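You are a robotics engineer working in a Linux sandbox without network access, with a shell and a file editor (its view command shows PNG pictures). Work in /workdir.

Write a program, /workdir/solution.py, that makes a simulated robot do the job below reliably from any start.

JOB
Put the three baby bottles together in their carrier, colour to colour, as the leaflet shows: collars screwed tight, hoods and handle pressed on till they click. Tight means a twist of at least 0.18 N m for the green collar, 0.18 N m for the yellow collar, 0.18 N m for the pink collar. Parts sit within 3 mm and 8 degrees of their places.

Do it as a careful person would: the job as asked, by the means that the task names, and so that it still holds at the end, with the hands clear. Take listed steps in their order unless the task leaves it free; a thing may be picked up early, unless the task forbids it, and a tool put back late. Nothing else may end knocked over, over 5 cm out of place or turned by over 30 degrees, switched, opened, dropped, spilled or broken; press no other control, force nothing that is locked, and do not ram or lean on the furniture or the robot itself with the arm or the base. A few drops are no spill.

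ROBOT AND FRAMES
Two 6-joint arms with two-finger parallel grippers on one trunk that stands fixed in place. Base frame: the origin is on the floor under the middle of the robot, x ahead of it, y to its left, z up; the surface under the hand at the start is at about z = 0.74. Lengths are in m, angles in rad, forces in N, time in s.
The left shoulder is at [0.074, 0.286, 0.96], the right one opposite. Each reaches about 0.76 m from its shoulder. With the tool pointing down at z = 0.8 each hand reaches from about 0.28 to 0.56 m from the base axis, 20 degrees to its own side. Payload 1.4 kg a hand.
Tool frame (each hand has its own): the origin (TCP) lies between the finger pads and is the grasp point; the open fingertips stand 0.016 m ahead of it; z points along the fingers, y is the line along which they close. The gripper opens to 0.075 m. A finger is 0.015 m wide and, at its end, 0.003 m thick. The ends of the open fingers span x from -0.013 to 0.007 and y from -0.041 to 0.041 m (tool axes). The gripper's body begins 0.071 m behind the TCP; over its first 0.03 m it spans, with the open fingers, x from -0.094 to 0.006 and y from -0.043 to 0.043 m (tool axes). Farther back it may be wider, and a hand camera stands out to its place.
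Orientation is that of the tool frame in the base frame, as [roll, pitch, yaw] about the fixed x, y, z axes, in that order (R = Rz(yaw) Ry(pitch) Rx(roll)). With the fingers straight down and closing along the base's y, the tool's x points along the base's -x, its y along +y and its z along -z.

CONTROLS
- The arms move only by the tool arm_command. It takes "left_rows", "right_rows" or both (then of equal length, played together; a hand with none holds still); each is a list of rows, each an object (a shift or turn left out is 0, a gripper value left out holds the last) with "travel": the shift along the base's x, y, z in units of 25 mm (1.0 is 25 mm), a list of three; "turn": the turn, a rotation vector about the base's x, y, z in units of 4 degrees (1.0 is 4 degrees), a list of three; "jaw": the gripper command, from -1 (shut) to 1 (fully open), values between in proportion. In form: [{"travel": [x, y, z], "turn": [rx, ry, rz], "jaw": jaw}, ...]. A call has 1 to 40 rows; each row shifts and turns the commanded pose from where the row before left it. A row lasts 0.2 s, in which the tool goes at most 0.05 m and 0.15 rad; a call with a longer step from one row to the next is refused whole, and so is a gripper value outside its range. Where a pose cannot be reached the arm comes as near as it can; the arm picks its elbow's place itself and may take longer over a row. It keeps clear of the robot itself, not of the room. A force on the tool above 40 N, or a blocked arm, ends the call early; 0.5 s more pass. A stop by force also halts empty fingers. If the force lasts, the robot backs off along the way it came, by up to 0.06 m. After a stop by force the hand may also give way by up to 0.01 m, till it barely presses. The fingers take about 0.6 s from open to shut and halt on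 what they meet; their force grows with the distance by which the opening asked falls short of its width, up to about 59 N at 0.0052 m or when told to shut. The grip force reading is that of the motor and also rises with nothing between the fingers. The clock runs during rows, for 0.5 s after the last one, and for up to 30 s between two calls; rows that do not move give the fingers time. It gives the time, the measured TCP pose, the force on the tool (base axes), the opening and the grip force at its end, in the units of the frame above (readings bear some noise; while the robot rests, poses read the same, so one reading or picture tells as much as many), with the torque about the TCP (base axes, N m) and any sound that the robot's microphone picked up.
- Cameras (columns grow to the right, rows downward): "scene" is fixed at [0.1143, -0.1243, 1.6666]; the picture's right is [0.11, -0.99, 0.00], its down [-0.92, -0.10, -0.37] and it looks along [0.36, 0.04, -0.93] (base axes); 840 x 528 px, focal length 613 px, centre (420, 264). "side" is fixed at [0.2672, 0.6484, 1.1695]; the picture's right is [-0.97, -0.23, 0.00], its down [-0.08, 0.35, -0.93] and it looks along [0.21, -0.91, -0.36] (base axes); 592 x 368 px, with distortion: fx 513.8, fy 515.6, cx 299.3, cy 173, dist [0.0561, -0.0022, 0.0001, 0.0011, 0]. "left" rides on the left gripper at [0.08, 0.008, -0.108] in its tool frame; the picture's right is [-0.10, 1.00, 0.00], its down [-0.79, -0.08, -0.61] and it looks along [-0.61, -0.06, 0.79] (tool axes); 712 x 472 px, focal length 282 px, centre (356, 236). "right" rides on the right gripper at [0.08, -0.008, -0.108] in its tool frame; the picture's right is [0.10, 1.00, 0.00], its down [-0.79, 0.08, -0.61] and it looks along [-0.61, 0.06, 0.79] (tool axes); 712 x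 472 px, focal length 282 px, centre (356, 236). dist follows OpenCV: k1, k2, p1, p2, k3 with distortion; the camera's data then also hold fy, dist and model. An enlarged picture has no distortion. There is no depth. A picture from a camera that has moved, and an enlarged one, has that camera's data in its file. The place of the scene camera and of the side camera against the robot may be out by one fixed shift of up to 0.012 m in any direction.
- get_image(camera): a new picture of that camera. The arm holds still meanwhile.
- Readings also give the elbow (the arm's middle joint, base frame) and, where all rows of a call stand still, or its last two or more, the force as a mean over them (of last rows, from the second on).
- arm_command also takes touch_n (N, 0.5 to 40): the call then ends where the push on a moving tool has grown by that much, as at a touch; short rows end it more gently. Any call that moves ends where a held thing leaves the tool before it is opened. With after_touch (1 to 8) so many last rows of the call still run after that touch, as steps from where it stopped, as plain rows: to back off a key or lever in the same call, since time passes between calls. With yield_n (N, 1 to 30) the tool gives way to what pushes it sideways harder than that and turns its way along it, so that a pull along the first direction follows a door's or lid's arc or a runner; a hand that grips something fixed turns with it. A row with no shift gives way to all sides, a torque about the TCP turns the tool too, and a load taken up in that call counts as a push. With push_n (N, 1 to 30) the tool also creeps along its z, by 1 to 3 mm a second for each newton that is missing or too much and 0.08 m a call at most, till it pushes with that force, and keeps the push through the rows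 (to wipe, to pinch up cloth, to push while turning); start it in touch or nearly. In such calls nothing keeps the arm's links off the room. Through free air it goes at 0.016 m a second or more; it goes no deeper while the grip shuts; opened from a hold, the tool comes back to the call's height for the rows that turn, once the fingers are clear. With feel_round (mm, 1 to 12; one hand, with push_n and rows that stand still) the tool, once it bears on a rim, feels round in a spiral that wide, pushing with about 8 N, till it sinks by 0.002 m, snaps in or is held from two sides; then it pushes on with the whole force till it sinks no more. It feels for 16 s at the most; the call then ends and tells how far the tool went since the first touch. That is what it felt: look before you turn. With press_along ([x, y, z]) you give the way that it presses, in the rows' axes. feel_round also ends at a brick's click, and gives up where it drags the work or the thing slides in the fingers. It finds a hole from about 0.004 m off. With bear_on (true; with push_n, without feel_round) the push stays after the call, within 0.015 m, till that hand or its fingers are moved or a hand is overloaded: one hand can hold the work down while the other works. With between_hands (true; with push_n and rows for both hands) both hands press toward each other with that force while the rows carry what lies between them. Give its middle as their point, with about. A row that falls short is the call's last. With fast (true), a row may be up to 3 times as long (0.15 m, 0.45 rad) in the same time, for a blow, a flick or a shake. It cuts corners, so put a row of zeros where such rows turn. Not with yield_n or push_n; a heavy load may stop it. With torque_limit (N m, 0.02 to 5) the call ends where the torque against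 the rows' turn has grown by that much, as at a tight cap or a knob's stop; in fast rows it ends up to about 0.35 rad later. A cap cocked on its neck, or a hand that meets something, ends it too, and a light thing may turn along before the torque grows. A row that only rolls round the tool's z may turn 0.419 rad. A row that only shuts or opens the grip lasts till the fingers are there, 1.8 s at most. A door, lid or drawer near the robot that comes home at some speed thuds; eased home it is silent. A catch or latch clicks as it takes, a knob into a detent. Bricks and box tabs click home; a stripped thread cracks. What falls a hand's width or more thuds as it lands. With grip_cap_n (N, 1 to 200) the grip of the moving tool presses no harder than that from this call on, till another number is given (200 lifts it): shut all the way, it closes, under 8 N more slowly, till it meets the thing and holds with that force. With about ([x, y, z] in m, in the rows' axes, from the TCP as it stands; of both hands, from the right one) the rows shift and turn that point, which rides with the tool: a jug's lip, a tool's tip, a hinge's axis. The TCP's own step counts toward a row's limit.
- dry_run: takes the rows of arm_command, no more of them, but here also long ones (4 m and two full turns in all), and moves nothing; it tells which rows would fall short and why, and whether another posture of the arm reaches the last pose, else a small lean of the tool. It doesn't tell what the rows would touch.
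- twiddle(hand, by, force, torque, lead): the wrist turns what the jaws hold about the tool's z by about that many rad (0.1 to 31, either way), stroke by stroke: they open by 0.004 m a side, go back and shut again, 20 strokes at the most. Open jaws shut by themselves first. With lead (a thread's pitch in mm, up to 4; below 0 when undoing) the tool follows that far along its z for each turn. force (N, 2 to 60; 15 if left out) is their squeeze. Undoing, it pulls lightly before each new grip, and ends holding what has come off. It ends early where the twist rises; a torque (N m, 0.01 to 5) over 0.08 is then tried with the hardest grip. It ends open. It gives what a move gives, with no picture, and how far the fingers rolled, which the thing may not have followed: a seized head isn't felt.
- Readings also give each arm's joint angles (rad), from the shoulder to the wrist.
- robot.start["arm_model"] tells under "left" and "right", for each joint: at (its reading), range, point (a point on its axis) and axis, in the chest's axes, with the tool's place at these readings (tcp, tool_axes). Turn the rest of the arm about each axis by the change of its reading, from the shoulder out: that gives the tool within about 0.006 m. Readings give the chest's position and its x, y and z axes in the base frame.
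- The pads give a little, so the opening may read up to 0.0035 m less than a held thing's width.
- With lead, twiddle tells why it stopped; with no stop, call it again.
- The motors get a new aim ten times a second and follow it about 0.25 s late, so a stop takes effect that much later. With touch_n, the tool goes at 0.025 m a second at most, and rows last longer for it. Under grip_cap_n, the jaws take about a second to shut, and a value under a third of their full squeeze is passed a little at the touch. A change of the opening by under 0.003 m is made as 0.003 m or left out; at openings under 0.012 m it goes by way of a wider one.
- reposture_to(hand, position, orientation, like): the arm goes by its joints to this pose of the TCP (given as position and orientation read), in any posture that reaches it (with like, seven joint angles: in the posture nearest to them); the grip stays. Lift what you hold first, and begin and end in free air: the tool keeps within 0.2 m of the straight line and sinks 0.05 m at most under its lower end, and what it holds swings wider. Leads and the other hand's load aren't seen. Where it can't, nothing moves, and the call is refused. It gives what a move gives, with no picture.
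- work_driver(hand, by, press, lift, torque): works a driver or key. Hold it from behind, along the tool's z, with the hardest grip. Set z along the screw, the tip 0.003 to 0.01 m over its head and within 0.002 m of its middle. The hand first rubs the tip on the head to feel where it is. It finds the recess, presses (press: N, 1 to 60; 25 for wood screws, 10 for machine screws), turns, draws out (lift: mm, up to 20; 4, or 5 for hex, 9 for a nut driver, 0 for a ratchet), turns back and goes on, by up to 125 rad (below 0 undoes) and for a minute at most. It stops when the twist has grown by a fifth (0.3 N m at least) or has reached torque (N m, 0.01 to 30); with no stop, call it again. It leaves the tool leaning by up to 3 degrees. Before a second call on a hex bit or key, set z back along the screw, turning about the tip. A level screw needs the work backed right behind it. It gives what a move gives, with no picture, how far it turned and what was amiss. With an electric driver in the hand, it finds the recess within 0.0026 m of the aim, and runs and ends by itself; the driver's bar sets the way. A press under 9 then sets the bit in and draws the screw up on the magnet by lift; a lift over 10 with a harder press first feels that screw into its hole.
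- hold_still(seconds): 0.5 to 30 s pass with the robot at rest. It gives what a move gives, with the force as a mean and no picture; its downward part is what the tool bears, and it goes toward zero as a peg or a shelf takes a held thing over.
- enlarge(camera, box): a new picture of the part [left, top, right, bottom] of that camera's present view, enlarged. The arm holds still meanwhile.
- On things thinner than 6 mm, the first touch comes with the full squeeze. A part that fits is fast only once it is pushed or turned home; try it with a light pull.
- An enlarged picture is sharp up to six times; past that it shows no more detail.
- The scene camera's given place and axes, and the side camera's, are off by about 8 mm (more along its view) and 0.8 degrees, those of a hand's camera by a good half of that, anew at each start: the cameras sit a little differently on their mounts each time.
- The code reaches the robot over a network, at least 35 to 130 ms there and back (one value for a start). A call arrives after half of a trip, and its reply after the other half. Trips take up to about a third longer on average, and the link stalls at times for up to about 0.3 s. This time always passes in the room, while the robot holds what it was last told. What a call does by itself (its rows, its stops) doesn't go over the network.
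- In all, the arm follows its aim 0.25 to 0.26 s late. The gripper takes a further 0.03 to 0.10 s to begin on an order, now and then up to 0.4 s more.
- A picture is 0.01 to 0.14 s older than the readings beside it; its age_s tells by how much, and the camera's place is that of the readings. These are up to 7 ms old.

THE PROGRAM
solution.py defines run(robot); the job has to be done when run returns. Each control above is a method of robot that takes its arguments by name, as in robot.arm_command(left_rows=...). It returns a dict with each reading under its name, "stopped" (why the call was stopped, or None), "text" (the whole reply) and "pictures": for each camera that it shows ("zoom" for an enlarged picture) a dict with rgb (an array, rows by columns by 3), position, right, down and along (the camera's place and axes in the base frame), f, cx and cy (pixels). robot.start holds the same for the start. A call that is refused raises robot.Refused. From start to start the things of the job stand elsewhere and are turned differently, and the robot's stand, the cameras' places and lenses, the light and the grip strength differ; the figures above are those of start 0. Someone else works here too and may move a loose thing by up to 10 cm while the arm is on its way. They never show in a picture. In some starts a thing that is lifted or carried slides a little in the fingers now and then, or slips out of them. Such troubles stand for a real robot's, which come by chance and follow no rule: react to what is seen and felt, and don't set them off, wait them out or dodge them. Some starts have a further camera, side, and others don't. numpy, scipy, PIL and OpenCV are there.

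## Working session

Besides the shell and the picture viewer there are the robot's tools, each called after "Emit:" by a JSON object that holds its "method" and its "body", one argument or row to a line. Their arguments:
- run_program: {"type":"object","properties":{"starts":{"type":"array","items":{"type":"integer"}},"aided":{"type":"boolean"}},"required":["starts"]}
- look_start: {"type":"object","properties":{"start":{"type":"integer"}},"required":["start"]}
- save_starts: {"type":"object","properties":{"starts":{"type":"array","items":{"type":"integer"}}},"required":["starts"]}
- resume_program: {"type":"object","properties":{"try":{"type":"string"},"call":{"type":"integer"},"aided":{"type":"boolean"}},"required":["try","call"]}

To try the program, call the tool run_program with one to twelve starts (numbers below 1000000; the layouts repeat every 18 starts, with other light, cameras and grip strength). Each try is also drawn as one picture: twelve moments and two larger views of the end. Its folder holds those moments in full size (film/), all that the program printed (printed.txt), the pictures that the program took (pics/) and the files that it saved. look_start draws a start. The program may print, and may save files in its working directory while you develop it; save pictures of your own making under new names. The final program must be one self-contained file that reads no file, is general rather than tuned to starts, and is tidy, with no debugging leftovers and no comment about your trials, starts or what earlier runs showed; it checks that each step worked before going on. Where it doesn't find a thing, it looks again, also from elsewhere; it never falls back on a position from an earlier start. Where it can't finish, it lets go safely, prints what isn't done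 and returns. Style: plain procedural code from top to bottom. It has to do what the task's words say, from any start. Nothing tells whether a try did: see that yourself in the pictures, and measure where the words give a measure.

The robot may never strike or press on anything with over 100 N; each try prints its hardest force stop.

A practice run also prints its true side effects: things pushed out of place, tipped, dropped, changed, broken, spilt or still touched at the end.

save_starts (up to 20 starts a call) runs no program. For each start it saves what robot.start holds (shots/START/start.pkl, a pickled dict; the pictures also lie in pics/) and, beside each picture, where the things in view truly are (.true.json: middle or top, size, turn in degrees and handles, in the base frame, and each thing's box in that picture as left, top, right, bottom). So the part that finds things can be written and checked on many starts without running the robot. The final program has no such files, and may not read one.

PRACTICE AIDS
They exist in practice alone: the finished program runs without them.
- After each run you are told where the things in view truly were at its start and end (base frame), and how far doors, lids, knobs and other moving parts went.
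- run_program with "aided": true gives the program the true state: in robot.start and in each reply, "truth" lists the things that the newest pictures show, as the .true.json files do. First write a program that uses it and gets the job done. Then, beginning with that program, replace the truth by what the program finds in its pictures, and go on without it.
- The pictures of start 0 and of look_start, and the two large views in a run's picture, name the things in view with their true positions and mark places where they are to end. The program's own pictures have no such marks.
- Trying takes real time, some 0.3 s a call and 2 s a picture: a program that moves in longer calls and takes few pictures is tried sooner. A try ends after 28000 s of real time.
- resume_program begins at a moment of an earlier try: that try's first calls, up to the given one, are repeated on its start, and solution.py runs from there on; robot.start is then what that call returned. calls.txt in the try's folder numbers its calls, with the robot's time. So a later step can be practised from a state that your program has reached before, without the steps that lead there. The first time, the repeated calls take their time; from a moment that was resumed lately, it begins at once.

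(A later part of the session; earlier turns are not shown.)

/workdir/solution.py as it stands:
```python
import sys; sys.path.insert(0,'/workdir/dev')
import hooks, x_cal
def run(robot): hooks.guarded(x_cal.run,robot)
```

```bash
cd /workdir; sed -i 's/x_cal/i_steps/g' solution.py; cat solution.py; wc -l src/*.py dev/*.py; cat /tmp/ed.py
```

```text
import sys; sys.path.insert(0,'/workdir/dev')
import hooks, i_steps
def run(robot): hooks.guarded(i_steps.run,robot)
   196 src/a_base.py
   193 src/b_shapes.py
   412 src/c_estimate.py
   142 src/d_motion.py
   110 src/e_room.py
   205 src/f_find.py
   289 src/g_plan.py
   240 src/h_hands.py
   448 src/i_steps.py
    14 dev/an1.py
    14 dev/an2.py
    20 dev/an3.py
    21 dev/an4.py
    23 dev/an5.py
    39 dev/an6.py
    28 dev/an_cal.py
    14 dev/an_line.py
    56 dev/bundle.py
    20 dev/fing.py
    57 dev/fing2.py
    39 dev/fitprof.py
    20 dev/handview.py
    43 dev/hooks.py
    54 dev/kin.py
    13 dev/lay.py
    14 dev/mont.py
    26 dev/mv.py
    15 dev/prof.py
    27 dev/rect.py
    49 dev/sim.py
    18 dev/sv.py
     8 dev/t_b.py
    12 dev/t_bulge.py
    12 dev/t_far.py
    14 dev/t_far2.py
    17 dev/t_find.py
    24 dev/t_fit.py
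    13 dev/t_free.py
    41 dev/t_refit.py
    12 dev/t_route.py
    62 dev/tools.py
   178 dev/vis.py
    29 dev/x_cal.py
    28 dev/x_nudge.py
    23 dev/x_reach.py
  3332 total
def sub(path, a, b, n=1):
    path='/workdir/src/'+path
    s=open(path).read(); assert s.count(a)>=1,(path,a); assert n==0 or s.count(a)==1,('many',path,a); open(path,'w').write(s.replace(a,b))
def swap(path, name, new):
    """replace top-level def"""
    import re
    path='/workdir/src/'+path
    s=open(path).read(); m=re.search(r'^def '+name+r'\(.*?(?=^\S|\Z)',s.replace('def '+name+'(','def '+name+'(',1),re.S|re.M)
    i=s.index('def '+name+'('); assert i==0 or s[i-1]=='\n'
    m=re.search(r'\n\n\n(?=\S)',s[i:]); j=i+m.start() if m else len(s.rstrip('\n'))
    open(path,'w').write(s[:i]+new.strip('\n')+s[j:] if new else s[:i]+s[j+3:])
```

```bash
cd /workdir; cat src/a_base.py src/b_shapes.py
```

```text
"""Assembles three baby bottles in their carrier with two arms and their cameras."""
import itertools

import cv2
import numpy as np
from scipy.linalg import expm
from scipy.spatial import ConvexHull, cKDTree
from scipy.spatial.transform import Rotation

MM = 0.001
DEG = np.pi / 180
TABLE = 0.74
UP = np.array([0.0, 0.0, 1.0])
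HANDS = ('left', 'right')
SIDE = {'left': 1, 'right': -1}
OTHER = {'left': 'right', 'right': 'left'}

def dev(*a, **k): return job['dev'](*a, **k) if 'dev' in job else None  # DEV
job = {}  # the robot, its last reply, the parts and the running estimate of where everything is


# ---------------------------------------------------------------- geometry

def unit(v):
    return v / np.maximum(np.linalg.norm(v, axis=-1, keepdims=True), 1e-12)


def rot(vector):
    return Rotation.from_rotvec(vector).as_matrix()


def rotvec(R):
    return Rotation.from_matrix(R).as_rotvec()


def skew(v):
    return np.array([[0, -v[2], v[1]], [v[2], 0, -v[0]], [-v[1], v[0], 0]])


def pose(p, R=np.eye(3)):
    T = np.eye(4)
    T[:3, :3], T[:3, 3] = R, p
    return T


def inverse(T):
    return pose(-T[:3, :3].T @ T[:3, 3], T[:3, :3].T)


def apply(T, points):
    return points @ T[:3, :3].T + T[:3, 3]


def spread(poses, points):
    """The points as each of many poses carries them."""
    return points @ poses[:, :3, :3].transpose(0, 2, 1) + poses[:, None, :3, 3]


def raised(T, height):
    return pose(UP * height) @ T


def level(angle):
    """The level direction with this heading."""
    return np.array([np.cos(angle), np.sin(angle), 0.0])


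def turn_onto(a, b):
    """The shortest turn that takes the direction a to b."""
    axis = np.cross(a, b) + [1e-9, 0, 0]
    return rot(unit(axis) * np.arctan2(np.linalg.norm(axis), a @ b))


def turn_about(point, turn):
    R = rot(turn)
    return pose(point - R @ point, R)


def screw(twist):
    """The motion that a twist (shift, turn) makes."""
    M = np.zeros((4, 4))
    M[:3, :3], M[:3, 3] = skew(twist[3:]), twist[:3]
    return expm(M)


def adjoint(T):
    """Carries twists from the frame T to the frame that T is given in."""
    A = np.zeros((6, 6))
    A[:3, :3] = A[3:, 3:] = T[:3, :3]
    A[:3, 3:] = skew(T[:3, 3]) @ T[:3, :3]
    return A


def leaning(yaw, tilt):
    """Tool axes with the fingers leaning from straight down towards the heading yaw."""
    return rot(UP * yaw) @ rot([0, -tilt, 0]) @ np.diag([-1.0, 1.0, -1.0])


def between(A, B, shares):
    """Poses on the straight way from A to B."""
    poses = np.tile(np.eye(4), (len(shares), 1, 1))
    poses[:, :3, 3] = A[:3, 3] + np.outer(shares, B[:3, 3] - A[:3, 3])
    poses[:, :3, :3] = rot(np.outer(shares, rotvec(B[:3, :3] @ A[:3, :3].T))) @ A[:3, :3]
    return poses


def line(A, B, shift, turn):
    """Poses from A (left out) to B in steps no longer than shift and turn."""
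    size = max(np.linalg.norm(B[:3, 3] - A[:3, 3]) / shift, np.linalg.norm(rotvec(B[:3, :3] @ A[:3, :3].T)) / turn)
    count = int(size) + 1
    return between(A, B, np.arange(1, count + 1) / count)


# ---------------------------------------------------------------- the arms

UPPER_ARM, FOREARM, ELBOW_BEND = 0.264, 0.2522, 0.2402
JOINT_LOW = np.array([-2.5, -1.536, 0.24, -1.536, -1.536, -2.059])
JOINT_HIGH = np.array([2.5, 2.059, 3.054, 1.536, 1.536, 2.059])


def arm_base(hand):
    return np.array([0.06, 0.3 * SIDE[hand], 0.96])


def heading(hand, point):
    x, y = (point - arm_base(hand))[:2]
    return np.arctan2(y, x)


def posture(hand, T):
    """Joint places, axes and angles for one or many tool poses, and how much farther the arm could stretch."""
    x, z, tcp = T[..., :3, 0], T[..., :3, 2], T[..., :3, 3]
    base = arm_base(hand) + 0 * tcp
    wrist = tcp - 0.1664 * z - 0.0438 * x
    out = unit((wrist - base) * [1, 1, 0])
    across = np.cross(UP, out)
    sideways = (z * across).sum(-1)
    ahead = unit(z - sideways[..., None] * across)
    under = np.cross(across, ahead)
    shoulder, knuckle = base + 0.02 * out, wrist - 0.074 * ahead
    span = knuckle - shoulder
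    length = np.linalg.norm(span, axis=-1)
    bend = np.arccos(np.clip((length ** 2 - UPPER_ARM ** 2 - FOREARM ** 2) / (2 * UPPER_ARM * FOREARM), -1, 1))
    lean = np.arctan2((span * out).sum(-1), span[..., 2]) - np.arctan2(FOREARM * np.sin(bend), UPPER_ARM + FOREARM * np.cos(bend))
    elbow = shoulder + UPPER_ARM * (np.sin(lean)[..., None] * out + np.cos(lean)[..., None] * UP)
    pitch = np.arctan2(-ahead[..., 2], (ahead * out).sum(-1)) - (lean + bend + ELBOW_BEND - np.pi / 2)
    roll = np.arctan2((np.cross(under, x) * z).sum(-1), (under * x).sum(-1))
    angles = np.stack([np.arctan2(out[..., 1], out[..., 0]), lean, bend + ELBOW_BEND, pitch, np.arcsin(sideways), roll], -1)
    return {'hand': hand, 'points': np.stack([base, shoulder, elbow, knuckle, wrist, wrist], -2), 'angles': angles,
            'stretch': UPPER_ARM + FOREARM - length, 'axes': np.stack([UP + 0 * tcp, across, across, across, -under, z], -2)}


def tool_at(hand, angles):
    """The tool pose for one or many sets of joint angles."""
    swing, lean, elbow, pitch, sideways, roll = np.moveaxis(angles, -1, 0)[..., None]
    out = np.cos(swing) * [1, 0, 0] + np.sin(swing) * [0, 1, 0]
    across = np.cos(swing) * [0, 1, 0] - np.sin(swing) * [1, 0, 0]
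    upper, fore, ahead, under = (np.sin(slope) * out + np.cos(slope) * UP for slope in
                                 (lean, lean + elbow - ELBOW_BEND, lean + elbow + pitch, lean + elbow + pitch + np.pi / 2))
    z = np.cos(sideways) * ahead + np.sin(sideways) * across
    y = np.cos(sideways) * across - np.sin(sideways) * ahead
    x, y = np.cos(roll) * under + np.sin(roll) * y, np.cos(roll) * y - np.sin(roll) * under
    tcp = arm_base(hand) + 0.02 * out + UPPER_ARM * upper + FOREARM * fore + 0.074 * ahead + 0.1664 * z + 0.0438 * x
    T = np.zeros(angles.shape[:-1] + (4, 4))
    T[..., :3, :], T[..., 3, 3] = np.stack([x, y, z, tcp], -1), 1
    return T


def within_limits(hand, angles):
    return tool_at(hand, np.clip(angles, JOINT_LOW + 0.01, JOINT_HIGH - 0.01))


def joint_twists(arm):
    return np.c_[np.cross(arm['points'], arm['axes']), arm['axes']]


def turned_by(arm, angles, T):
    """The tool pose T after each joint has turned on by the given angle."""
    before, after = tool_at(arm['hand'], np.array([arm['angles'], arm['angles'] + angles]))
    return after @ inverse(before) @ T


def gravity_load(arm):
    """Rough torque of the arm's own weight on each joint."""
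    P, A = np.moveaxis(arm['points'], -2, 0), np.moveaxis(arm['axes'], -2, 0)
    masses = ((1.0, (P[1] + P[2]) / 2, 2), (1.0, (P[2] + P[3]) / 2, 3), (0.5, P[4], 4), (1.0, P[5] + 0.025 * A[5], 6))
    return sum((np.cross(centre - P, -9.8 * mass * UP) * A).sum(-1).T * (np.arange(6) < joints) for mass, centre, joints in masses)


def read_pose(hand):
    reply = job['reply']
    return pose(reply[hand + '_position'], Rotation.from_euler('xyz', reply[hand + '_orientation']).as_matrix())


def opening(hand):
    return job['reply'][hand + '_width']
from a_base import *
# ---------------------------------------------------------------- the parts' shapes

# (radius, height) in mm, from the middle of the underside round the outside to the top or to the rim of the bore
PROFILES = {
    'bottle': [(0, 0), (21, 0), (23.3, 1.1), (24.1, 3.5), (24.1, 86.3), (23.2, 90.8), (21.2, 93.8), (18.6, 97.5), (17.6, 100),
               (17.6, 112), (14.1, 112)],
    'vent': [(0, 0), (13.1, 0), (13.8, 0.7), (13.8, 11), (17.3, 11), (17.3, 13), (8.3, 13), (8.3, 16.2), (7.5, 17), (3, 17)],
    'teat': [(0, 0), (17.2, 0), (17.2, 2.6), (11.8, 2.6), (11.8, 8.1), (10.6, 14.5), (4.9, 24.6), (4.9, 28), (5.5, 31),
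             (4.8, 34), (0, 36)],
    'collar': [(0, 0), (22.2, 0), (22.2, 10), (19.8, 10), (19.8, 17.4), (19.2, 18), (12, 18)],
    'hood': [(0, 0), (22.4, 0), (22.5, 12.2), (16, 43), (0, 43)],
    'handle': [(0, 0), (15.1, 0), (15.1, 2), (9.4, 18.2), (7.1, 18.2), (7.1, 150), (15, 161), (15, 170), (11.5, 175), (0, 175)],
    'ring': [(0, 0), (27.6, 0), (27.6, 19.6), (27.2, 20), (26, 20)],
    'peg': [(0, 0), (5.6, 0), (5.6, 16.8), (4.4, 18), (0, 18)],
}
SOFT_WIDTHS = {'teat': 22.8 * MM, 'bottle': 48.2 * MM, 'hood': 44.9 * MM}   # these go oval in a grip
COLOURS = ('green', 'yellow', 'pink')
PLATE = 7 * MM
RING_AT = {colour: np.array([x * MM, -19.8 * MM, PLATE]) for colour, x in zip(COLOURS, (-76, 0, 76))}
PEG_AT = np.array([0, 35.2 * MM, PLATE])
ON_BOTTLE = {'vent': 101 * MM, 'teat': 114 * MM, 'collar': 108 * MM, 'hood': 112 * MM}   # where a part's foot comes to rest
# hue in degrees and saturation, under white light
TINTS = {'green': (137, 0.52), 'yellow': (46.5, 0.75), 'pink': (335, 0.54), 'blue': (217, 0.63), 'amber': (37, 0.48),
         'pale green': (139, 0.28), 'pale yellow': (52, 0.48), 'pale pink': (333, 0.26)}


def make_shape(profile):
    points = np.array(profile, float) * MM
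    steps = np.diff(points, axis=0)
    normals = unit(np.c_[steps[:, 1], -steps[:, 0]])
    if points[-1, 0] > 0:
        normals = np.r_[normals, [[-1.0, 0.0]]]
    heights = np.linspace(0, points[:, 1].max(), 400)
    radii = np.zeros_like(heights)
    for i in np.flatnonzero(steps[:, 1] > 0):
        span = (heights >= points[i, 1]) & (heights <= points[i + 1, 1])
        radii[span] = np.maximum(radii[span], np.interp(heights[span], points[i:i + 2, 1], points[i:i + 2, 0]))
    return {'points': points, 'normals': normals, 'heights': heights, 'radii': radii, 'height': heights[-1], 'radius': radii.max(),
            'bulk': np.maximum.accumulate(radii[::-1])[::-1]}


SHAPES = {kind: make_shape(profile) for kind, profile in PROFILES.items()}


def covers(shape, foot, axis, points, eye, margin, behind=False):
    """Which points the part hides from the eye or, with behind, which points have the part as their backdrop."""
    ray = unit(eye - points) * (-1 if behind else 1)
    offset = points - foot
    z0, dz = offset @ axis, ray @ axis
    flat0, flat = offset - np.outer(z0, axis), ray - np.outer(dz, axis)
    a, b, c = np.maximum((flat * flat).sum(1), 1e-9), (flat0 * flat).sum(1), (flat0 * flat0).sum(1)
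    root = np.sqrt(np.maximum(b * b - a * (c - (shape['radius'] + max(margin, 0)) ** 2), 0))
    dz = np.where(abs(dz) < 1e-6, 1e-6, dz)
    ends = np.sort([-z0 / dz, (shape['height'] - z0) / dz], axis=0)
    enter = np.maximum(np.maximum((-b - root) / a, ends[0]), 0.5 * MM)
    leave = np.minimum(np.minimum((-b + root) / a, ends[1]), np.inf if behind else np.linalg.norm(eye - points, axis=1))
    hit = np.zeros(len(points), bool)
    k = np.flatnonzero(leave > enter)
    if len(k):
        t = enter[k, None] + (leave - enter)[k, None] * np.linspace(0.01, 0.99, 40)
        radius = np.sqrt(np.maximum(a[k, None] * t * t + 2 * b[k, None] * t + c[k, None], 0))
        hit[k] = (radius < np.interp(z0[k, None] + t * dz[k, None], shape['heights'], shape['radii']) + margin).any(1)
    return hit


def outline(shape, foot, axis, eye, gap):
    """Points on the outline that the eye sees, the way along it, the way out of the part, and which lie on the bore."""
    rise = (eye - foot) @ axis
    near = eye - foot - rise * axis + 1e-7
    distance, near = np.linalg.norm(near), unit(near)
    side = np.cross(axis, near)
    P, N = shape['points'], shape['normals']
    rows = []
    for i in range(1, len(N)):
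        if N[i - 1, 0] * N[i, 1] <= N[i - 1, 1] * N[i, 0]:
            continue
        (r, z), bore = P[i], i == len(P) - 1
        angle = np.linspace(0, 2 * np.pi, max(12, int(2 * np.pi * r / gap)), endpoint=False)
        below, above = (n[0] * (distance * np.cos(angle) - r) + n[1] * (rise - z) > 0 for n in N[i - 1:i + 1])
        angle = angle[below if bore else below != above]
        out = np.outer(np.cos(angle), near) + np.outer(np.sin(angle), side)
        n = N[i - 1] + N[i]
        rows.append(np.c_[foot + z * axis + r * out, np.cross(axis, out), -out if bore else n[0] * out + n[1] * axis, 0 * angle + bore])
    for i in range(len(P) - 1):
        if abs(N[i, 0]) < 1e-6:
            continue
        cosine = (N[i, 0] * P[i, 0] - N[i, 1] * (rise - P[i, 1])) / (N[i, 0] * distance)
        step = P[i + 1] - P[i]
        count = int(np.linalg.norm(step) / gap + 0.5)
        if abs(cosine) >= 1 or not count:
            continue
        spots = P[i] + np.outer((np.arange(count) + 0.5) / count, step)
        for sign in (-1, 1):
            out = cosine * near + sign * np.sqrt(1 - cosine ** 2) * side
            ways = np.r_[unit(step[0] * out + step[1] * axis), N[i, 0] * out + N[i, 1] * axis, 0]
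            rows.append(np.c_[foot + spots @ np.array([out, axis]), np.tile(ways, (count, 1))])
    rows = np.concatenate(rows)
    points, outward, bore = rows[:, :3], unit(rows[:, 6:9]), rows[:, 9] > 0
    keep = ~covers(shape, foot, axis, points, eye, -0.2 * MM)
    keep &= bore | ~covers(shape, foot, axis, points + 0.6 * MM * outward, eye, -0.2 * MM, behind=True)
    return {'points': points[keep], 'along': rows[keep, 3:6], 'outward': outward[keep], 'bore': bore[keep]}


def only(edge, keep):
    return {name: values[keep] for name, values in edge.items()}


# ---------------------------------------------------------------- pictures

def project(view, points):
    """Pixel places and depths of points."""
    local = (points - view['T'][:3, 3]) @ view['T'][:3, :3]
    return view['centre'] + view['f'] * local[..., :2] / np.maximum(local[..., 2:], MM), local[..., 2]


def in_picture(view, pixels, depth, border=2):
    size = np.array(view['rgb'].shape[1::-1])
    return (depth > 0.02) & ((pixels > border) & (pixels < size - 1 - border)).all(-1)


def ramp(values, low, high):
    return np.clip((values - low) / (high - low), 0, 1)


def likeness(rgb, tint, palest=0.5):
    """How well each pixel fits a tint, from 0 to 1."""
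    hsv = cv2.cvtColor(np.ascontiguousarray(rgb, np.float32), cv2.COLOR_RGB2HSV)
    hue, saturation, value = hsv[..., 0], hsv[..., 1], hsv[..., 2]
    if tint == 'black':
        return ramp(value, 0.4, 0.3)
    if tint == 'white':
        return ramp(saturation, 0.2, 0.1) * ramp(value, 0.25, 0.4)
    middle, usual = TINTS[tint]
    off = (hue - middle) * np.float32(DEG)
    along, across = saturation * np.cos(off) / usual, saturation * abs(np.sin(off))
    return ramp(along, palest, palest + 0.22) * ramp(along, 1.75, 1.4) * ramp(across, 0.11, 0.055) * ramp(value, 0.08, 0.16)


def white_of(rgb):
    """The colour that white things have in a picture of the table."""
    rgb = rgb[::4, ::4].astype(np.float32) / 255
    hsv = cv2.cvtColor(rgb, cv2.COLOR_RGB2HSV)
    usable = (hsv[..., 1] < 0.35) & (hsv[..., 2] < 0.98)
    bright = rgb[usable & (hsv[..., 2] >= np.percentile(hsv[..., 2][usable], 65))]
    return np.median(bright / bright.mean(1, keepdims=True), axis=0)


def sample(image, pixels):
    """The image's values at pixel places of any shape."""
    flat = pixels.reshape(len(pixels), -1, 2).astype(np.float32)
    values = cv2.remap(image, flat[..., 0], flat[..., 1], cv2.INTER_LINEAR, borderMode=cv2.BORDER_REPLICATE)
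    return values.reshape(pixels.shape[:-1] + image.shape[2:])


def edge_normals(view, edge):
    """Pixel places of outline points and the way out of the part in the picture."""
    pixels = project(view, edge['points'])[0]
    normals = unit(project(view, edge['points'] + 1e-4 * edge['along'])[0] - pixels)[:, ::-1] * [1, -1]
    outward = project(view, edge['points'] + 1e-4 * edge['outward'])[0] - pixels
    return pixels, normals * np.where((outward * normals).sum(1) < 0, -1, 1)[:, None]


def match_edges(view, edge, colour, reach):
    """Seeks the part's border within reach pixels of each outline point: where it lies along the normal, and how surely."""
    pixels, normals = edge_normals(view, edge)
    steps = np.arange(-int(reach) - 4, int(reach) + 5.0)
    strips = (pixels[:, None, None] + steps[:, None, None] * normals[:, None, None]
              + np.array([-1.0, 0, 1])[:, None] * (normals[:, ::-1] * [1, -1])[:, None, None])
    rgb = sample(view['rgb'], strips).mean(2)
    like = likeness(rgb, colour)
    change = np.linalg.norm(rgb[:, 2:] - rgb[:, :-2], axis=2)
    middle, offsets = change[:, 3:-3], steps[4:-4]
    inside, outside = np.maximum(like[:, 2:-6], like[:, 1:-7]), np.minimum(like[:, 6:-2], like[:, 7:-1])
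    inside = np.maximum(inside, 0.5 * likeness(rgb, colour, 0.1)[:, :-8])   # glare washes the tint out near the border
    inside = np.maximum(inside, 0.4 * ramp(rgb[:, 1:-7].max(2), 0.25, 0.15))      # and in deep shade it can't be told
    score = ((middle >= change[:, 2:-4]) & (middle > change[:, 4:-2])) * np.minimum(middle / 0.09, 1) * (0.25 + inside)
    score *= np.where(edge['bore'][:, None], 1, 1 - 0.7 * outside) * (0.7 + 0.3 * np.minimum(middle / 0.4, 1))
    score *= np.exp(-0.5 * (offsets / (0.8 * reach)) ** 2)
    rows, best = np.arange(len(pixels)), score.argmax(1)
    a, b, c = change[rows, best + 2], change[rows, best + 3], change[rows, best + 4]
    found = offsets[best] + np.clip(0.5 * (a - c) / np.minimum(a - 2 * b + c, -1e-6), -0.5, 0.5)
    sure = score[rows, best]
    return {'points': edge['points'], 'normals': normals, 'goal': (pixels * normals).sum(1) + found,
            'weight': (sure > 0.15) * np.minimum(1.5 * sure, 1)}


def misfit(view, points, match):
    """By how many pixels each point misses its border, and how a twist of the part changes that."""
    pixels, depth = project(view, points)
    normals = match['normals']
    slope = np.c_[normals * view['f'], -((pixels - view['centre']) * normals).sum(1)] / depth[:, None] @ view['T'][:3, :3].T
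    return match['goal'] - (pixels * normals).sum(1), np.c_[slope, np.cross(points, slope)]
```

```bash
cd /workdir; cat src/c_estimate.py
```

```text
from b_shapes import *
# ---------------------------------------------------------------- the running estimate
# One Kalman filter holds the errors of both arms, of the cameras' mounts and of every part's pose.

JITTER = np.array([4, 3, 3, 4, 4, 4]) * 1e-3
ARM_ERRORS = np.r_[0.015, 0.012, 0.015, 0.08, 0.035, 0.09,   # joint offsets
                   0, 0.001, 0.002, 0.006, 0.012, 0,         # sag for each N m of load
                   JITTER,                                   # play, which changes as a joint moves
                   0.03, 0.006, 0.006, 0.008, 0.01, 0]       # place and lean of the arm's base
USUAL_SAG = np.array([0, 0, 0, 0.011, 0.025, 0])
MOUNT_ERRORS = {'scene': [0.008, 0.008, 0.014, 0.012, 0.012, 0.012], 'left': [0.004, 0.004, 0.006, 0.005, 0.005, 0.005]}
MOUNT_ERRORS['right'] = MOUNT_ERRORS['left']

# a finger in mm: tool x, distance from its inner face, tool z
FINGER_OUTSIDE = np.array([(6.5, 0, 16.5), (6.5, 2.7, 16.5), (6.5, 7.5, -10.4), (6.5, 20.8, -42)]) * MM
FINGER_INSIDE = np.array([(-4.6, 0, 16), (-13, 0, 8), (-26, 0.5, -8), (-40, 1.9, -20)]) * MM
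# its cross-sections: tool z, x of the back edge, thickness
FINGER_SLICES = np.array([(16.5, -5, 2.7), (8, -13, 4.3), (-10.4, -29, 7.5), (-48, -80, 23.5), (-62, -94, 23.5)]) * MM


def new_slot(sigmas):
    """Adds unknowns to the estimate and gives their place in it."""
    size, count = len(job['x']), len(sigmas)
    job['x'], job['P'] = np.pad(job['x'], (0, count)), np.pad(job['P'], (0, count))
    job['P'][size:, size:] = np.diag(np.square(sigmas))
    return slice(size, size + count)


def camera_pose(picture):
    axes = np.array([picture['right'], picture['down'], picture['along']]).T
    return pose(picture['position'], Rotation.from_matrix(axes).as_matrix())


def start_estimate():
    job.update(x=np.zeros(0), P=np.zeros((0, 0)), parts=[], mount={})
    job['arm slot'] = {hand: new_slot(ARM_ERRORS) for hand in HANDS}
    job['mount slot'] = {camera: new_slot(sigmas) for camera, sigmas in MOUNT_ERRORS.items()}
    for hand in HANDS:
        job['x'][job['arm slot'][hand]][6:12] = USUAL_SAG
        ahead = pose(arm_base(hand) + [0.33, 0, -0.06], leaning(0, 0))   # here the errors all but cancel at the fingertips
        T, J = hand_frame(hand, ahead)
        measure((adjoint(pose(-T[:3, 3])) @ J)[:3], (ahead - T)[:3, 3], [0.003] * 3)
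    for camera in MOUNT_ERRORS:
        picture = job['robot'].get_image(camera=camera)['pictures'][camera]
        carrier = read_pose(camera) if camera in HANDS else np.eye(4)
        job['mount'][camera] = {'T': inverse(carrier) @ camera_pose(picture), 'f': picture['f'], 'white': white_of(picture['rgb']),
                                'centre': np.array([picture['cx'], picture['cy']]), 'size': np.array(picture['rgb'].shape[1::-1])}


def hand_frame(hand, reading=None):
    """The true tool pose for a reading, and how it depends on the unknowns. With no hand, the base frame."""
    J = np.zeros((6, len(job['x'])))
    if hand not in HANDS:
        return np.eye(4), J
    reading = read_pose(hand) if reading is None else reading
    arm, slot = posture(hand, reading), job['arm slot'][hand]
    joints = np.c_[np.eye(6), np.diag(gravity_load(arm)), np.eye(6)]
    base = adjoint(pose(arm_base(hand)))
    errors = job['x'][slot]
    J[:, slot] = np.c_[joint_twists(arm).T @ joints, base]
    return screw(base @ errors[18:]) @ turned_by(arm, joints @ errors[:18], reading), J


def tool_pose(hand):
    return hand_frame(hand)[0]


def joints_for(hand, poses):
    """What the joints read when the tool truly has one or many poses, and how far that is from the arm's limits."""
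    errors = job['x'][job['arm slot'][hand]]
    arm = true = posture(hand, inverse(screw(adjoint(pose(arm_base(hand))) @ errors[18:])) @ poses)
    for _ in range(2):
        angles = true['angles'] - errors[:6] - errors[6:12] * gravity_load(arm) - errors[12:18]
        arm = posture(hand, tool_at(hand, angles))
    return angles, np.minimum(0.15 * np.minimum(angles - JOINT_LOW - 0.03, JOINT_HIGH - angles - 0.03).min(-1), true['stretch'])


def reading_for(hand, T):
    return within_limits(hand, joints_for(hand, T)[0])


def reach_slack(hand, poses):
    return joints_for(hand, poses)[1]


def all_frames():
    return {holder: hand_frame(holder) for holder in HANDS + (None,)}


def riding(frame, local, slot):
    """Pose and dependence on the unknowns of something that rides on a frame."""
    T, J = frame[0] @ local @ screw(job['x'][slot]), frame[1].copy()
    J[:, slot] += adjoint(T)
    return T, J


def part_frame(part, frames=None):
    return riding(frames[part['holder']] if frames else hand_frame(part['holder']), part['local'], part['slot'])


def part_pose(part):
    return part_frame(part)[0]


def camera_frame(camera, frames=None):
    frame = frames[camera if camera in HANDS else None] if frames else hand_frame(camera)
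    return riding(frame, job['mount'][camera]['T'], job['mount slot'][camera])


def add_part(kind, colour, T, sigmas, holder=None):
    """A new part; its pieces are (shape, colour, foot in the part's frame)."""
    if kind == 'carrier':
        pieces = [('ring', tint, foot) for tint, foot in RING_AT.items()] + [('peg', 'white', PEG_AT)]
    else:
        pieces = [(kind, 'pale ' + colour if kind in ('bottle', 'hood') else colour, np.zeros(3))] if kind in SHAPES else []
    return {'slot': new_slot(sigmas), 'kind': kind, 'colour': colour, 'name': f'{colour} {kind}', 'pieces': pieces,
            'holder': holder, 'local': T, 'loose': True, 'seen': 0, 'fit': 0.0, 'guesses': []}


def loosen(part, sigmas, pivot=np.zeros(3)):
    """Allows for the part having shifted along its own axes, and turned about them round a pivot."""
    change = adjoint(pose(pivot)) * sigmas
    job['P'][part['slot'], part['slot']] += change @ change.T


def put_at(part, T, sigmas):
    """Forgets what was known of a part's pose and takes it to be at T."""
    slot = part['slot']
    job['x'][slot] = job['P'][slot] = job['P'][:, slot] = 0
    part.update(holder=None, local=T)
    loosen(part, sigmas)


def pass_to(part, holder):
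    """From now on the part rides on this hand or, with None, stays where it is."""
    T, J = part_frame(part)
    carrier, carrier_J = hand_frame(holder)
    change = np.eye(len(job['x']))
    change[part['slot']] = adjoint(inverse(T)) @ (J - carrier_J)
    job['P'] = change @ job['P'] @ change.T
    job['x'][part['slot']] = 0
    part.update(holder=holder, local=inverse(carrier) @ T)


def measure(J, miss, sigmas):
    """Takes in that J times the unknowns' errors equals miss."""
    gain = np.linalg.solve(J @ job['P'] @ J.T + np.diag(np.square(sigmas)), J @ job['P']).T
    job['x'] = job['x'] + gain @ miss
    job['P'] = job['P'] - gain @ J @ job['P']
    job['P'] = (job['P'] + job['P'].T) / 2


def stands_at(part, height):
    """Takes in that a part stands upright with its foot at this height."""
    T, J = part_frame(part)
    measure((adjoint(pose(-T[:3, 3])) @ J)[2:5], np.r_[height - T[2, 3], np.cross(T[:3, 2], UP)[:2]], [0.2 * MM, 0.002, 0.002])


def joints_moved(hand, angles):
    """Forgets the play of each joint as far as it has turned."""
    kept = np.exp(-np.sqrt(abs(angles) / 0.3))
    index = job['arm slot'][hand].start + 12 + np.arange(6)
    job['x'][index] *= kept
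    job['P'][index] *= kept[:, None]
    job['P'][:, index] *= kept
    job['P'][index, index] += JITTER ** 2 * (1 - kept ** 2)


# ---------------------------------------------------------------- fitting the estimate to a picture

def slab_corners(i):
    return np.array([(x, y, z) for z, back, thick in FINGER_SLICES[i:i + 2] for x in (back, 6.5 * MM) for y in (0, thick)])


FINGER_HULLS = [ConvexHull(slab_corners(i)).equations for i in range(len(FINGER_SLICES) - 1)]
PALM_HULL = ConvexHull([(x, y, z) for x in (-0.094, 0.009) for y in (-0.048, 0.048) for z in (-0.056, -0.1)]).equations


def hull_covers(hull, points, eye):
    at_eye, at_point = hull[:, :3] @ eye + hull[:, 3] - 0.6 * MM, points @ hull[:, :3].T + hull[:, 3] - 0.6 * MM
    crossing = at_eye / np.where(abs(at_eye - at_point) < 1e-9, 1e-9, at_eye - at_point)
    enter = np.where(at_eye > 0, np.where(at_point > 0, 2, crossing), 0).max(1)
    return enter < np.where((at_eye <= 0) & (at_point > 0), crossing, 1).min(1)


def hands_cover(frames, points, eye):
    """Which points the grippers hide from the eye."""
    hidden = np.zeros(len(points), bool)
    for hand in HANDS:
        local = apply(inverse(frames[hand][0]), np.r_[[eye], points])
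        hidden |= hull_covers(PALM_HULL, local[1:], local[0])
        for sign in (-1, 1):
            finger = local * [1, sign, 1] - [0, opening(hand) / 2, 0]
            for hull in FINGER_HULLS:
                hidden |= hull_covers(hull, finger[1:], finger[0])
    return hidden


def finger_outline(hand):
    rows = []
    for sign in (-1, 1):
        for corners, outward, counts in ((FINGER_OUTSIDE, [0, sign, 1], (3, 14, 16)), (FINGER_INSIDE, [-0.3, -sign, 0], (4, 8, 6))):
            corners = (corners + [0, opening(hand) / 2, 0]) * [1, sign, 1]
            for start, end, count in zip(corners, corners[1:], counts):
                points = np.linspace(start, end, count + 2)[1:-1]
                rows.append(np.c_[points, np.tile(np.r_[unit(end - start), outward], (count, 1))])
    rows = np.concatenate(rows)
    return {'points': rows[:, :3], 'along': rows[:, 3:6], 'outward': rows[:, 6:], 'bore': np.zeros(len(rows), bool)}


def moved(edge, T):
    return dict(edge, points=apply(T, edge['points']), along=edge['along'] @ T[:3, :3].T, outward=edge['outward'] @ T[:3, :3].T)


def solids(frames):
    """Every piece of every part as (part, shape, colour, foot, axis)."""
    found = []
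    for part in job['parts']:
        T = part_frame(part, frames)[0]
        found += [(part, SHAPES[shape], colour, apply(T, foot), T[:3, 2]) for shape, colour, foot in part['pieces']]
    return found


def visible_edges(view, part, frames, pieces, border=2):
    """The outlines of a part's pieces that the camera should see, as (colour, outline in the part's frame)."""
    if part['kind'] == 'fingers':
        return [('black', finger_outline(part['holder']))]
    T, eye = part_frame(part, frames)[0], view['T'][:3, 3]
    edges = []
    for name, colour, foot in part['pieces']:
        shape, foot, axis = SHAPES[name], apply(T, foot), T[:3, 2]
        middle = foot + axis * shape['height'] / 2
        pixel, depth = project(view, middle)
        size = np.hypot(shape['radius'], shape['height'] / 2)
        if not in_picture(view, pixel, depth, border - 1.5 * view['f'] * size / max(depth, 0.02)):
            continue
        edge = outline(shape, foot, axis, eye, max(0.8 * MM, 3 * depth / view['f']))
        if part['holder'] and name in SOFT_WIDTHS and len(part['pieces']) == 1:
            across = frames[part['holder']][0][:3, 1]
            squash = max(0, 1 - (opening(part['holder']) + 0.7 * MM) / SOFT_WIDTHS[name])
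            for way, change in ((across, -squash), (np.cross(axis, across), 0.6 * squash)):
                edge['points'] += change * np.outer((edge['points'] - foot) @ way, way)
        edge = only(edge, in_picture(view, *project(view, edge['points']), border))
        for _, other, _, other_foot, other_axis in pieces:
            off = other_foot + other_axis * other['height'] / 2 - middle
            close = np.linalg.norm(np.cross(off, unit(eye - middle))) < size + np.hypot(other['radius'], other['height'] / 2)
            if close and len(edge['points']) and not (other is shape and np.allclose(other_foot, foot)):
                edge = only(edge, ~covers(other, other_foot, other_axis, edge['points'], eye, 0.2 * MM))
        edge = only(edge, ~hands_cover(frames, edge['points'], eye))
        if len(edge['points']) >= 4:
            edges.append((colour, moved(edge, inverse(T))))
    return edges


def colour_map(view, colour):
    if colour not in view:
        view[colour] = likeness(view['rgb'], colour)
    return view[colour]


def rough_fit(view, parts):
    """Shifts the parts' outlines over the picture, as far as their places are in doubt, till they cover their colours."""
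    frames = all_frames()
    view['T'], camera_J = camera_frame(view['camera'], frames)
    pieces = solids(frames)
    edges = [visible_edges(view, part, frames, pieces, -20) for part in parts]
    shown = [(part, edge) for part, edge in zip(parts, edges) if edge]
    for group in [[pair for pair in shown if pair[0]['holder'] is None]] + [[pair] for pair in shown]:
        outlines, slopes = [], []
        for part, edge in group:
            T, J = part_frame(part, frames)
            outlines += [(colour, moved(each, T)) for colour, each in edge]
            middle = outlines[-1][1]['points'].mean(0)
            slopes.append(misfit(view, np.array([middle, middle]), {'normals': np.eye(2), 'goal': 0})[1] @ (J - camera_J))
        if not group:
            continue
        slope = np.mean(slopes, axis=0)
        doubt = slope @ job['P'] @ slope.T
        radius = min(3.5 * np.sqrt(np.linalg.eigvalsh(doubt)[1]), 150)
        if radius < 10:
            continue
        grid = np.linspace(-radius, radius, 31)
        shifts, depth = np.stack(np.meshgrid(grid, grid), -1).reshape(-1, 2), max(2, radius / 15)
        score, count = np.zeros(len(shifts)), 0
        for colour, edge in outlines:
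            pixels, normals = (values[::2, None] for values in edge_normals(view, edge))
            inside, outside = (sample(colour_map(view, colour), pixels + sign * depth * normals + shifts) for sign in (-1, 1))
            score, count = score + (inside * (1 - outside)).sum(0), count + len(pixels)
        score = score / count - 0.012 * (shifts @ np.linalg.inv(doubt + 4 * np.eye(2)) * shifts).sum(1)
        if score.max() > 0.25 and count >= 10:
            measure(slope, shifts[score.argmax()], [1 + depth] * 2)
            frames = all_frames()
            view['T'], camera_J = camera_frame(view['camera'], frames)


def model_error(view, T):
    """How far one picture can mislead about a part's pose, as a twist's covariance."""
    ray = T[:3, 3] - view['T'][:3, 3]
    distance, ray = np.linalg.norm(ray), unit(ray)
    error = np.diag([(0.1 * MM + 0.15 * distance / view['f']) ** 2] * 3 + [0.004 ** 2] * 3)
    error[:3, :3] += np.outer(ray, ray) * (0.005 * distance) ** 2
    A = adjoint(pose(T[:3, 3]))
    return A @ error @ A.T


def fine_fit(view, parts, x0, reaches):
    """Draws the outlines onto the picture's edges. Gives the new covariance and notes how well each part fits."""
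    P, count = job['P'], len(parts)
    blocks = [slice(6 * i, 6 * i + 6) for i in range(count)]
    slack = np.zeros(6 * count)
    frames = all_frames()
    view['T'], camera_J = camera_frame(view['camera'], frames)
    for number, reach in enumerate(reaches):
        if number % 2 == 0:
            pieces = solids(frames)
            edges = [visible_edges(view, part, frames, pieces) for part in parts]
        matches = []
        for part, block, edge in zip(parts, blocks, edges):
            T = screw(slack[block]) @ part_frame(part, frames)[0]
            matches.append([dict(match_edges(view, moved(each, T), colour, reach), points=each['points']) for colour, each in edge])
        for spread in reach * np.array([0.5, 0.3, 0.2]):
            M, H, S = np.zeros((6 * count, len(x0))), np.zeros((6 * count, 6 * count)), np.zeros((6 * count, 6 * count))
            pull = np.zeros(6 * count)
            for part, block, found in zip(parts, blocks, matches):
                T, J = part_frame(part, frames)
                M[block], S[block, block] = J - camera_J, model_error(view, T)
                tolerance = 1 + 0.2 * MM * view['f'] / np.linalg.norm(T[:3, 3] - view['T'][:3, 3])
                scale = max(spread, 0.6 * tolerance)
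                part['seen'] = good = 0
                for match in found:
                    miss, slope = misfit(view, apply(screw(slack[block]) @ T, match['points']), match)
                    weight = match['weight'] / (1 + (miss / scale) ** 2) ** 2 / (2 * scale) ** 2
                    H[block, block] += slope.T @ (slope * weight[:, None])
                    pull[block] += slope.T @ (weight * miss)
                    part['seen'] += len(miss)
                    good += ((abs(miss) < tolerance) & (match['weight'] > 0.3)).sum()
                part['fit'] = good / max(part['seen'], 1)
            system = np.eye(6 * count) + H @ (M @ P @ M.T + S)
            share = np.linalg.solve(system, pull + H @ (M @ (job['x'] - x0) + slack))
            job['x'], slack = x0 + P @ M.T @ share, S @ share
            frames = all_frames()
            view['T'], camera_J = camera_frame(view['camera'], frames)
    P = P - P @ M.T @ np.linalg.solve(system, H @ M @ P)
    return (P + P.T) / 2


def observe(view, parts, reaches=None):
    """Updates the estimate from a picture; parts that don't fit it are left out. With reaches, only near by, in pixels."""
    x0, P0 = job['x'].copy(), job['P']
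    for part in parts:
        part.update(seen=0, fit=0.0)
    if reaches is None:
        rough_fit(view, parts)
        reaches = (16, 10, 6, 4, 3)
    job['P'] = P0
    frames = all_frames()
    pieces, view['T'] = solids(frames), camera_frame(view['camera'], frames)[0]
    parts = [part for part in parts if visible_edges(view, part, frames, pieces)]
    while parts:
        P = fine_fit(view, parts, x0, reaches)
        fitting = [part for part in parts if part['fit'] > 0.5 and part['seen'] >= 12]
        if len(fitting) == len(parts):
            job['P'] = P
            return
        parts, reaches = fitting, (4,)
    job['x'] = x0


def refit(view, part, shift, lean, pivot):
    """Seeks a part that may have shifted, and tipped about a pivot, starting from many leans. Keeps a clearly better fit."""
    best = (part['fit'], part['seen'], job['x'], job['P'].copy())
    least = max(part['fit'] + 0.1, 0.6)
    loosen(part, [shift] * 3 + [lean, lean, 0], pivot)
    x0, P0 = job['x'], job['P']
    for size, angle in [(0, 0)] + [(1, angle) for angle in range(0, 360, 90)] + [(2, angle) for angle in range(0, 360, 45)]:
        job['x'] = x0.copy()
        job['x'][part['slot']] += adjoint(pose(pivot))[:, 3:] @ (size * lean * level(angle * DEG))
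        rough_fit(view, [part])
        job['P'] = P0
        P = fine_fit(view, [part], x0, (24, 16, 10, 6, 4, 3))
        if part['fit'] > max(best[0], least) and part['seen'] >= 30:
            best = (part['fit'], part['seen'], job['x'], P)
        if best[0] > 0.85:
            break
    part['fit'], part['seen'], job['x'], job['P'] = best


def take_picture(camera, box=None):
    """A picture, or an enlarged part of it."""
    if box is None:
        picture = job['robot'].get_image(camera=camera)['pictures'][camera]
    else:
        picture = job['robot'].enlarge(camera=camera, box=np.ravel(box).tolist())['pictures']['zoom']
    white = job['mount'][camera]['white']
    return {'camera': camera, 'T': camera_frame(camera)[0], 'f': picture['f'], 'centre': np.array([picture['cx'], picture['cy']]) - 0.5,
            'rgb': np.minimum(picture['rgb'] / (255 * white), 1 / white.max()).astype(np.float32)}


def close_up(camera, middle, reach):
    """A picture that shows all within reach of a point, as large as it can."""
    mount = job['mount'][camera]
    pixel, depth = project(dict(mount, T=camera_frame(camera)[0]), middle)
    half = mount['size'] / 2 * np.clip(2 * mount['f'] * reach / max(depth, 0.02) / mount['size'][1], 1 / 6, 1)
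    centre = np.clip(pixel, half, mount['size'] - half)
    return take_picture(camera, [centre - half, centre + half])


def sharp_picture(camera):
    """The camera's whole view, put together from four enlarged quarters."""
    width, height = job['mount'][camera]['size'] / 2
    tiles = [[take_picture(camera, [x, y, x + width, y + height]) for x in (0, width)] for y in (0, height)]
    return dict(tiles[0][0], rgb=np.vstack([np.hstack([tile['rgb'] for tile in row]) for row in tiles]))
```

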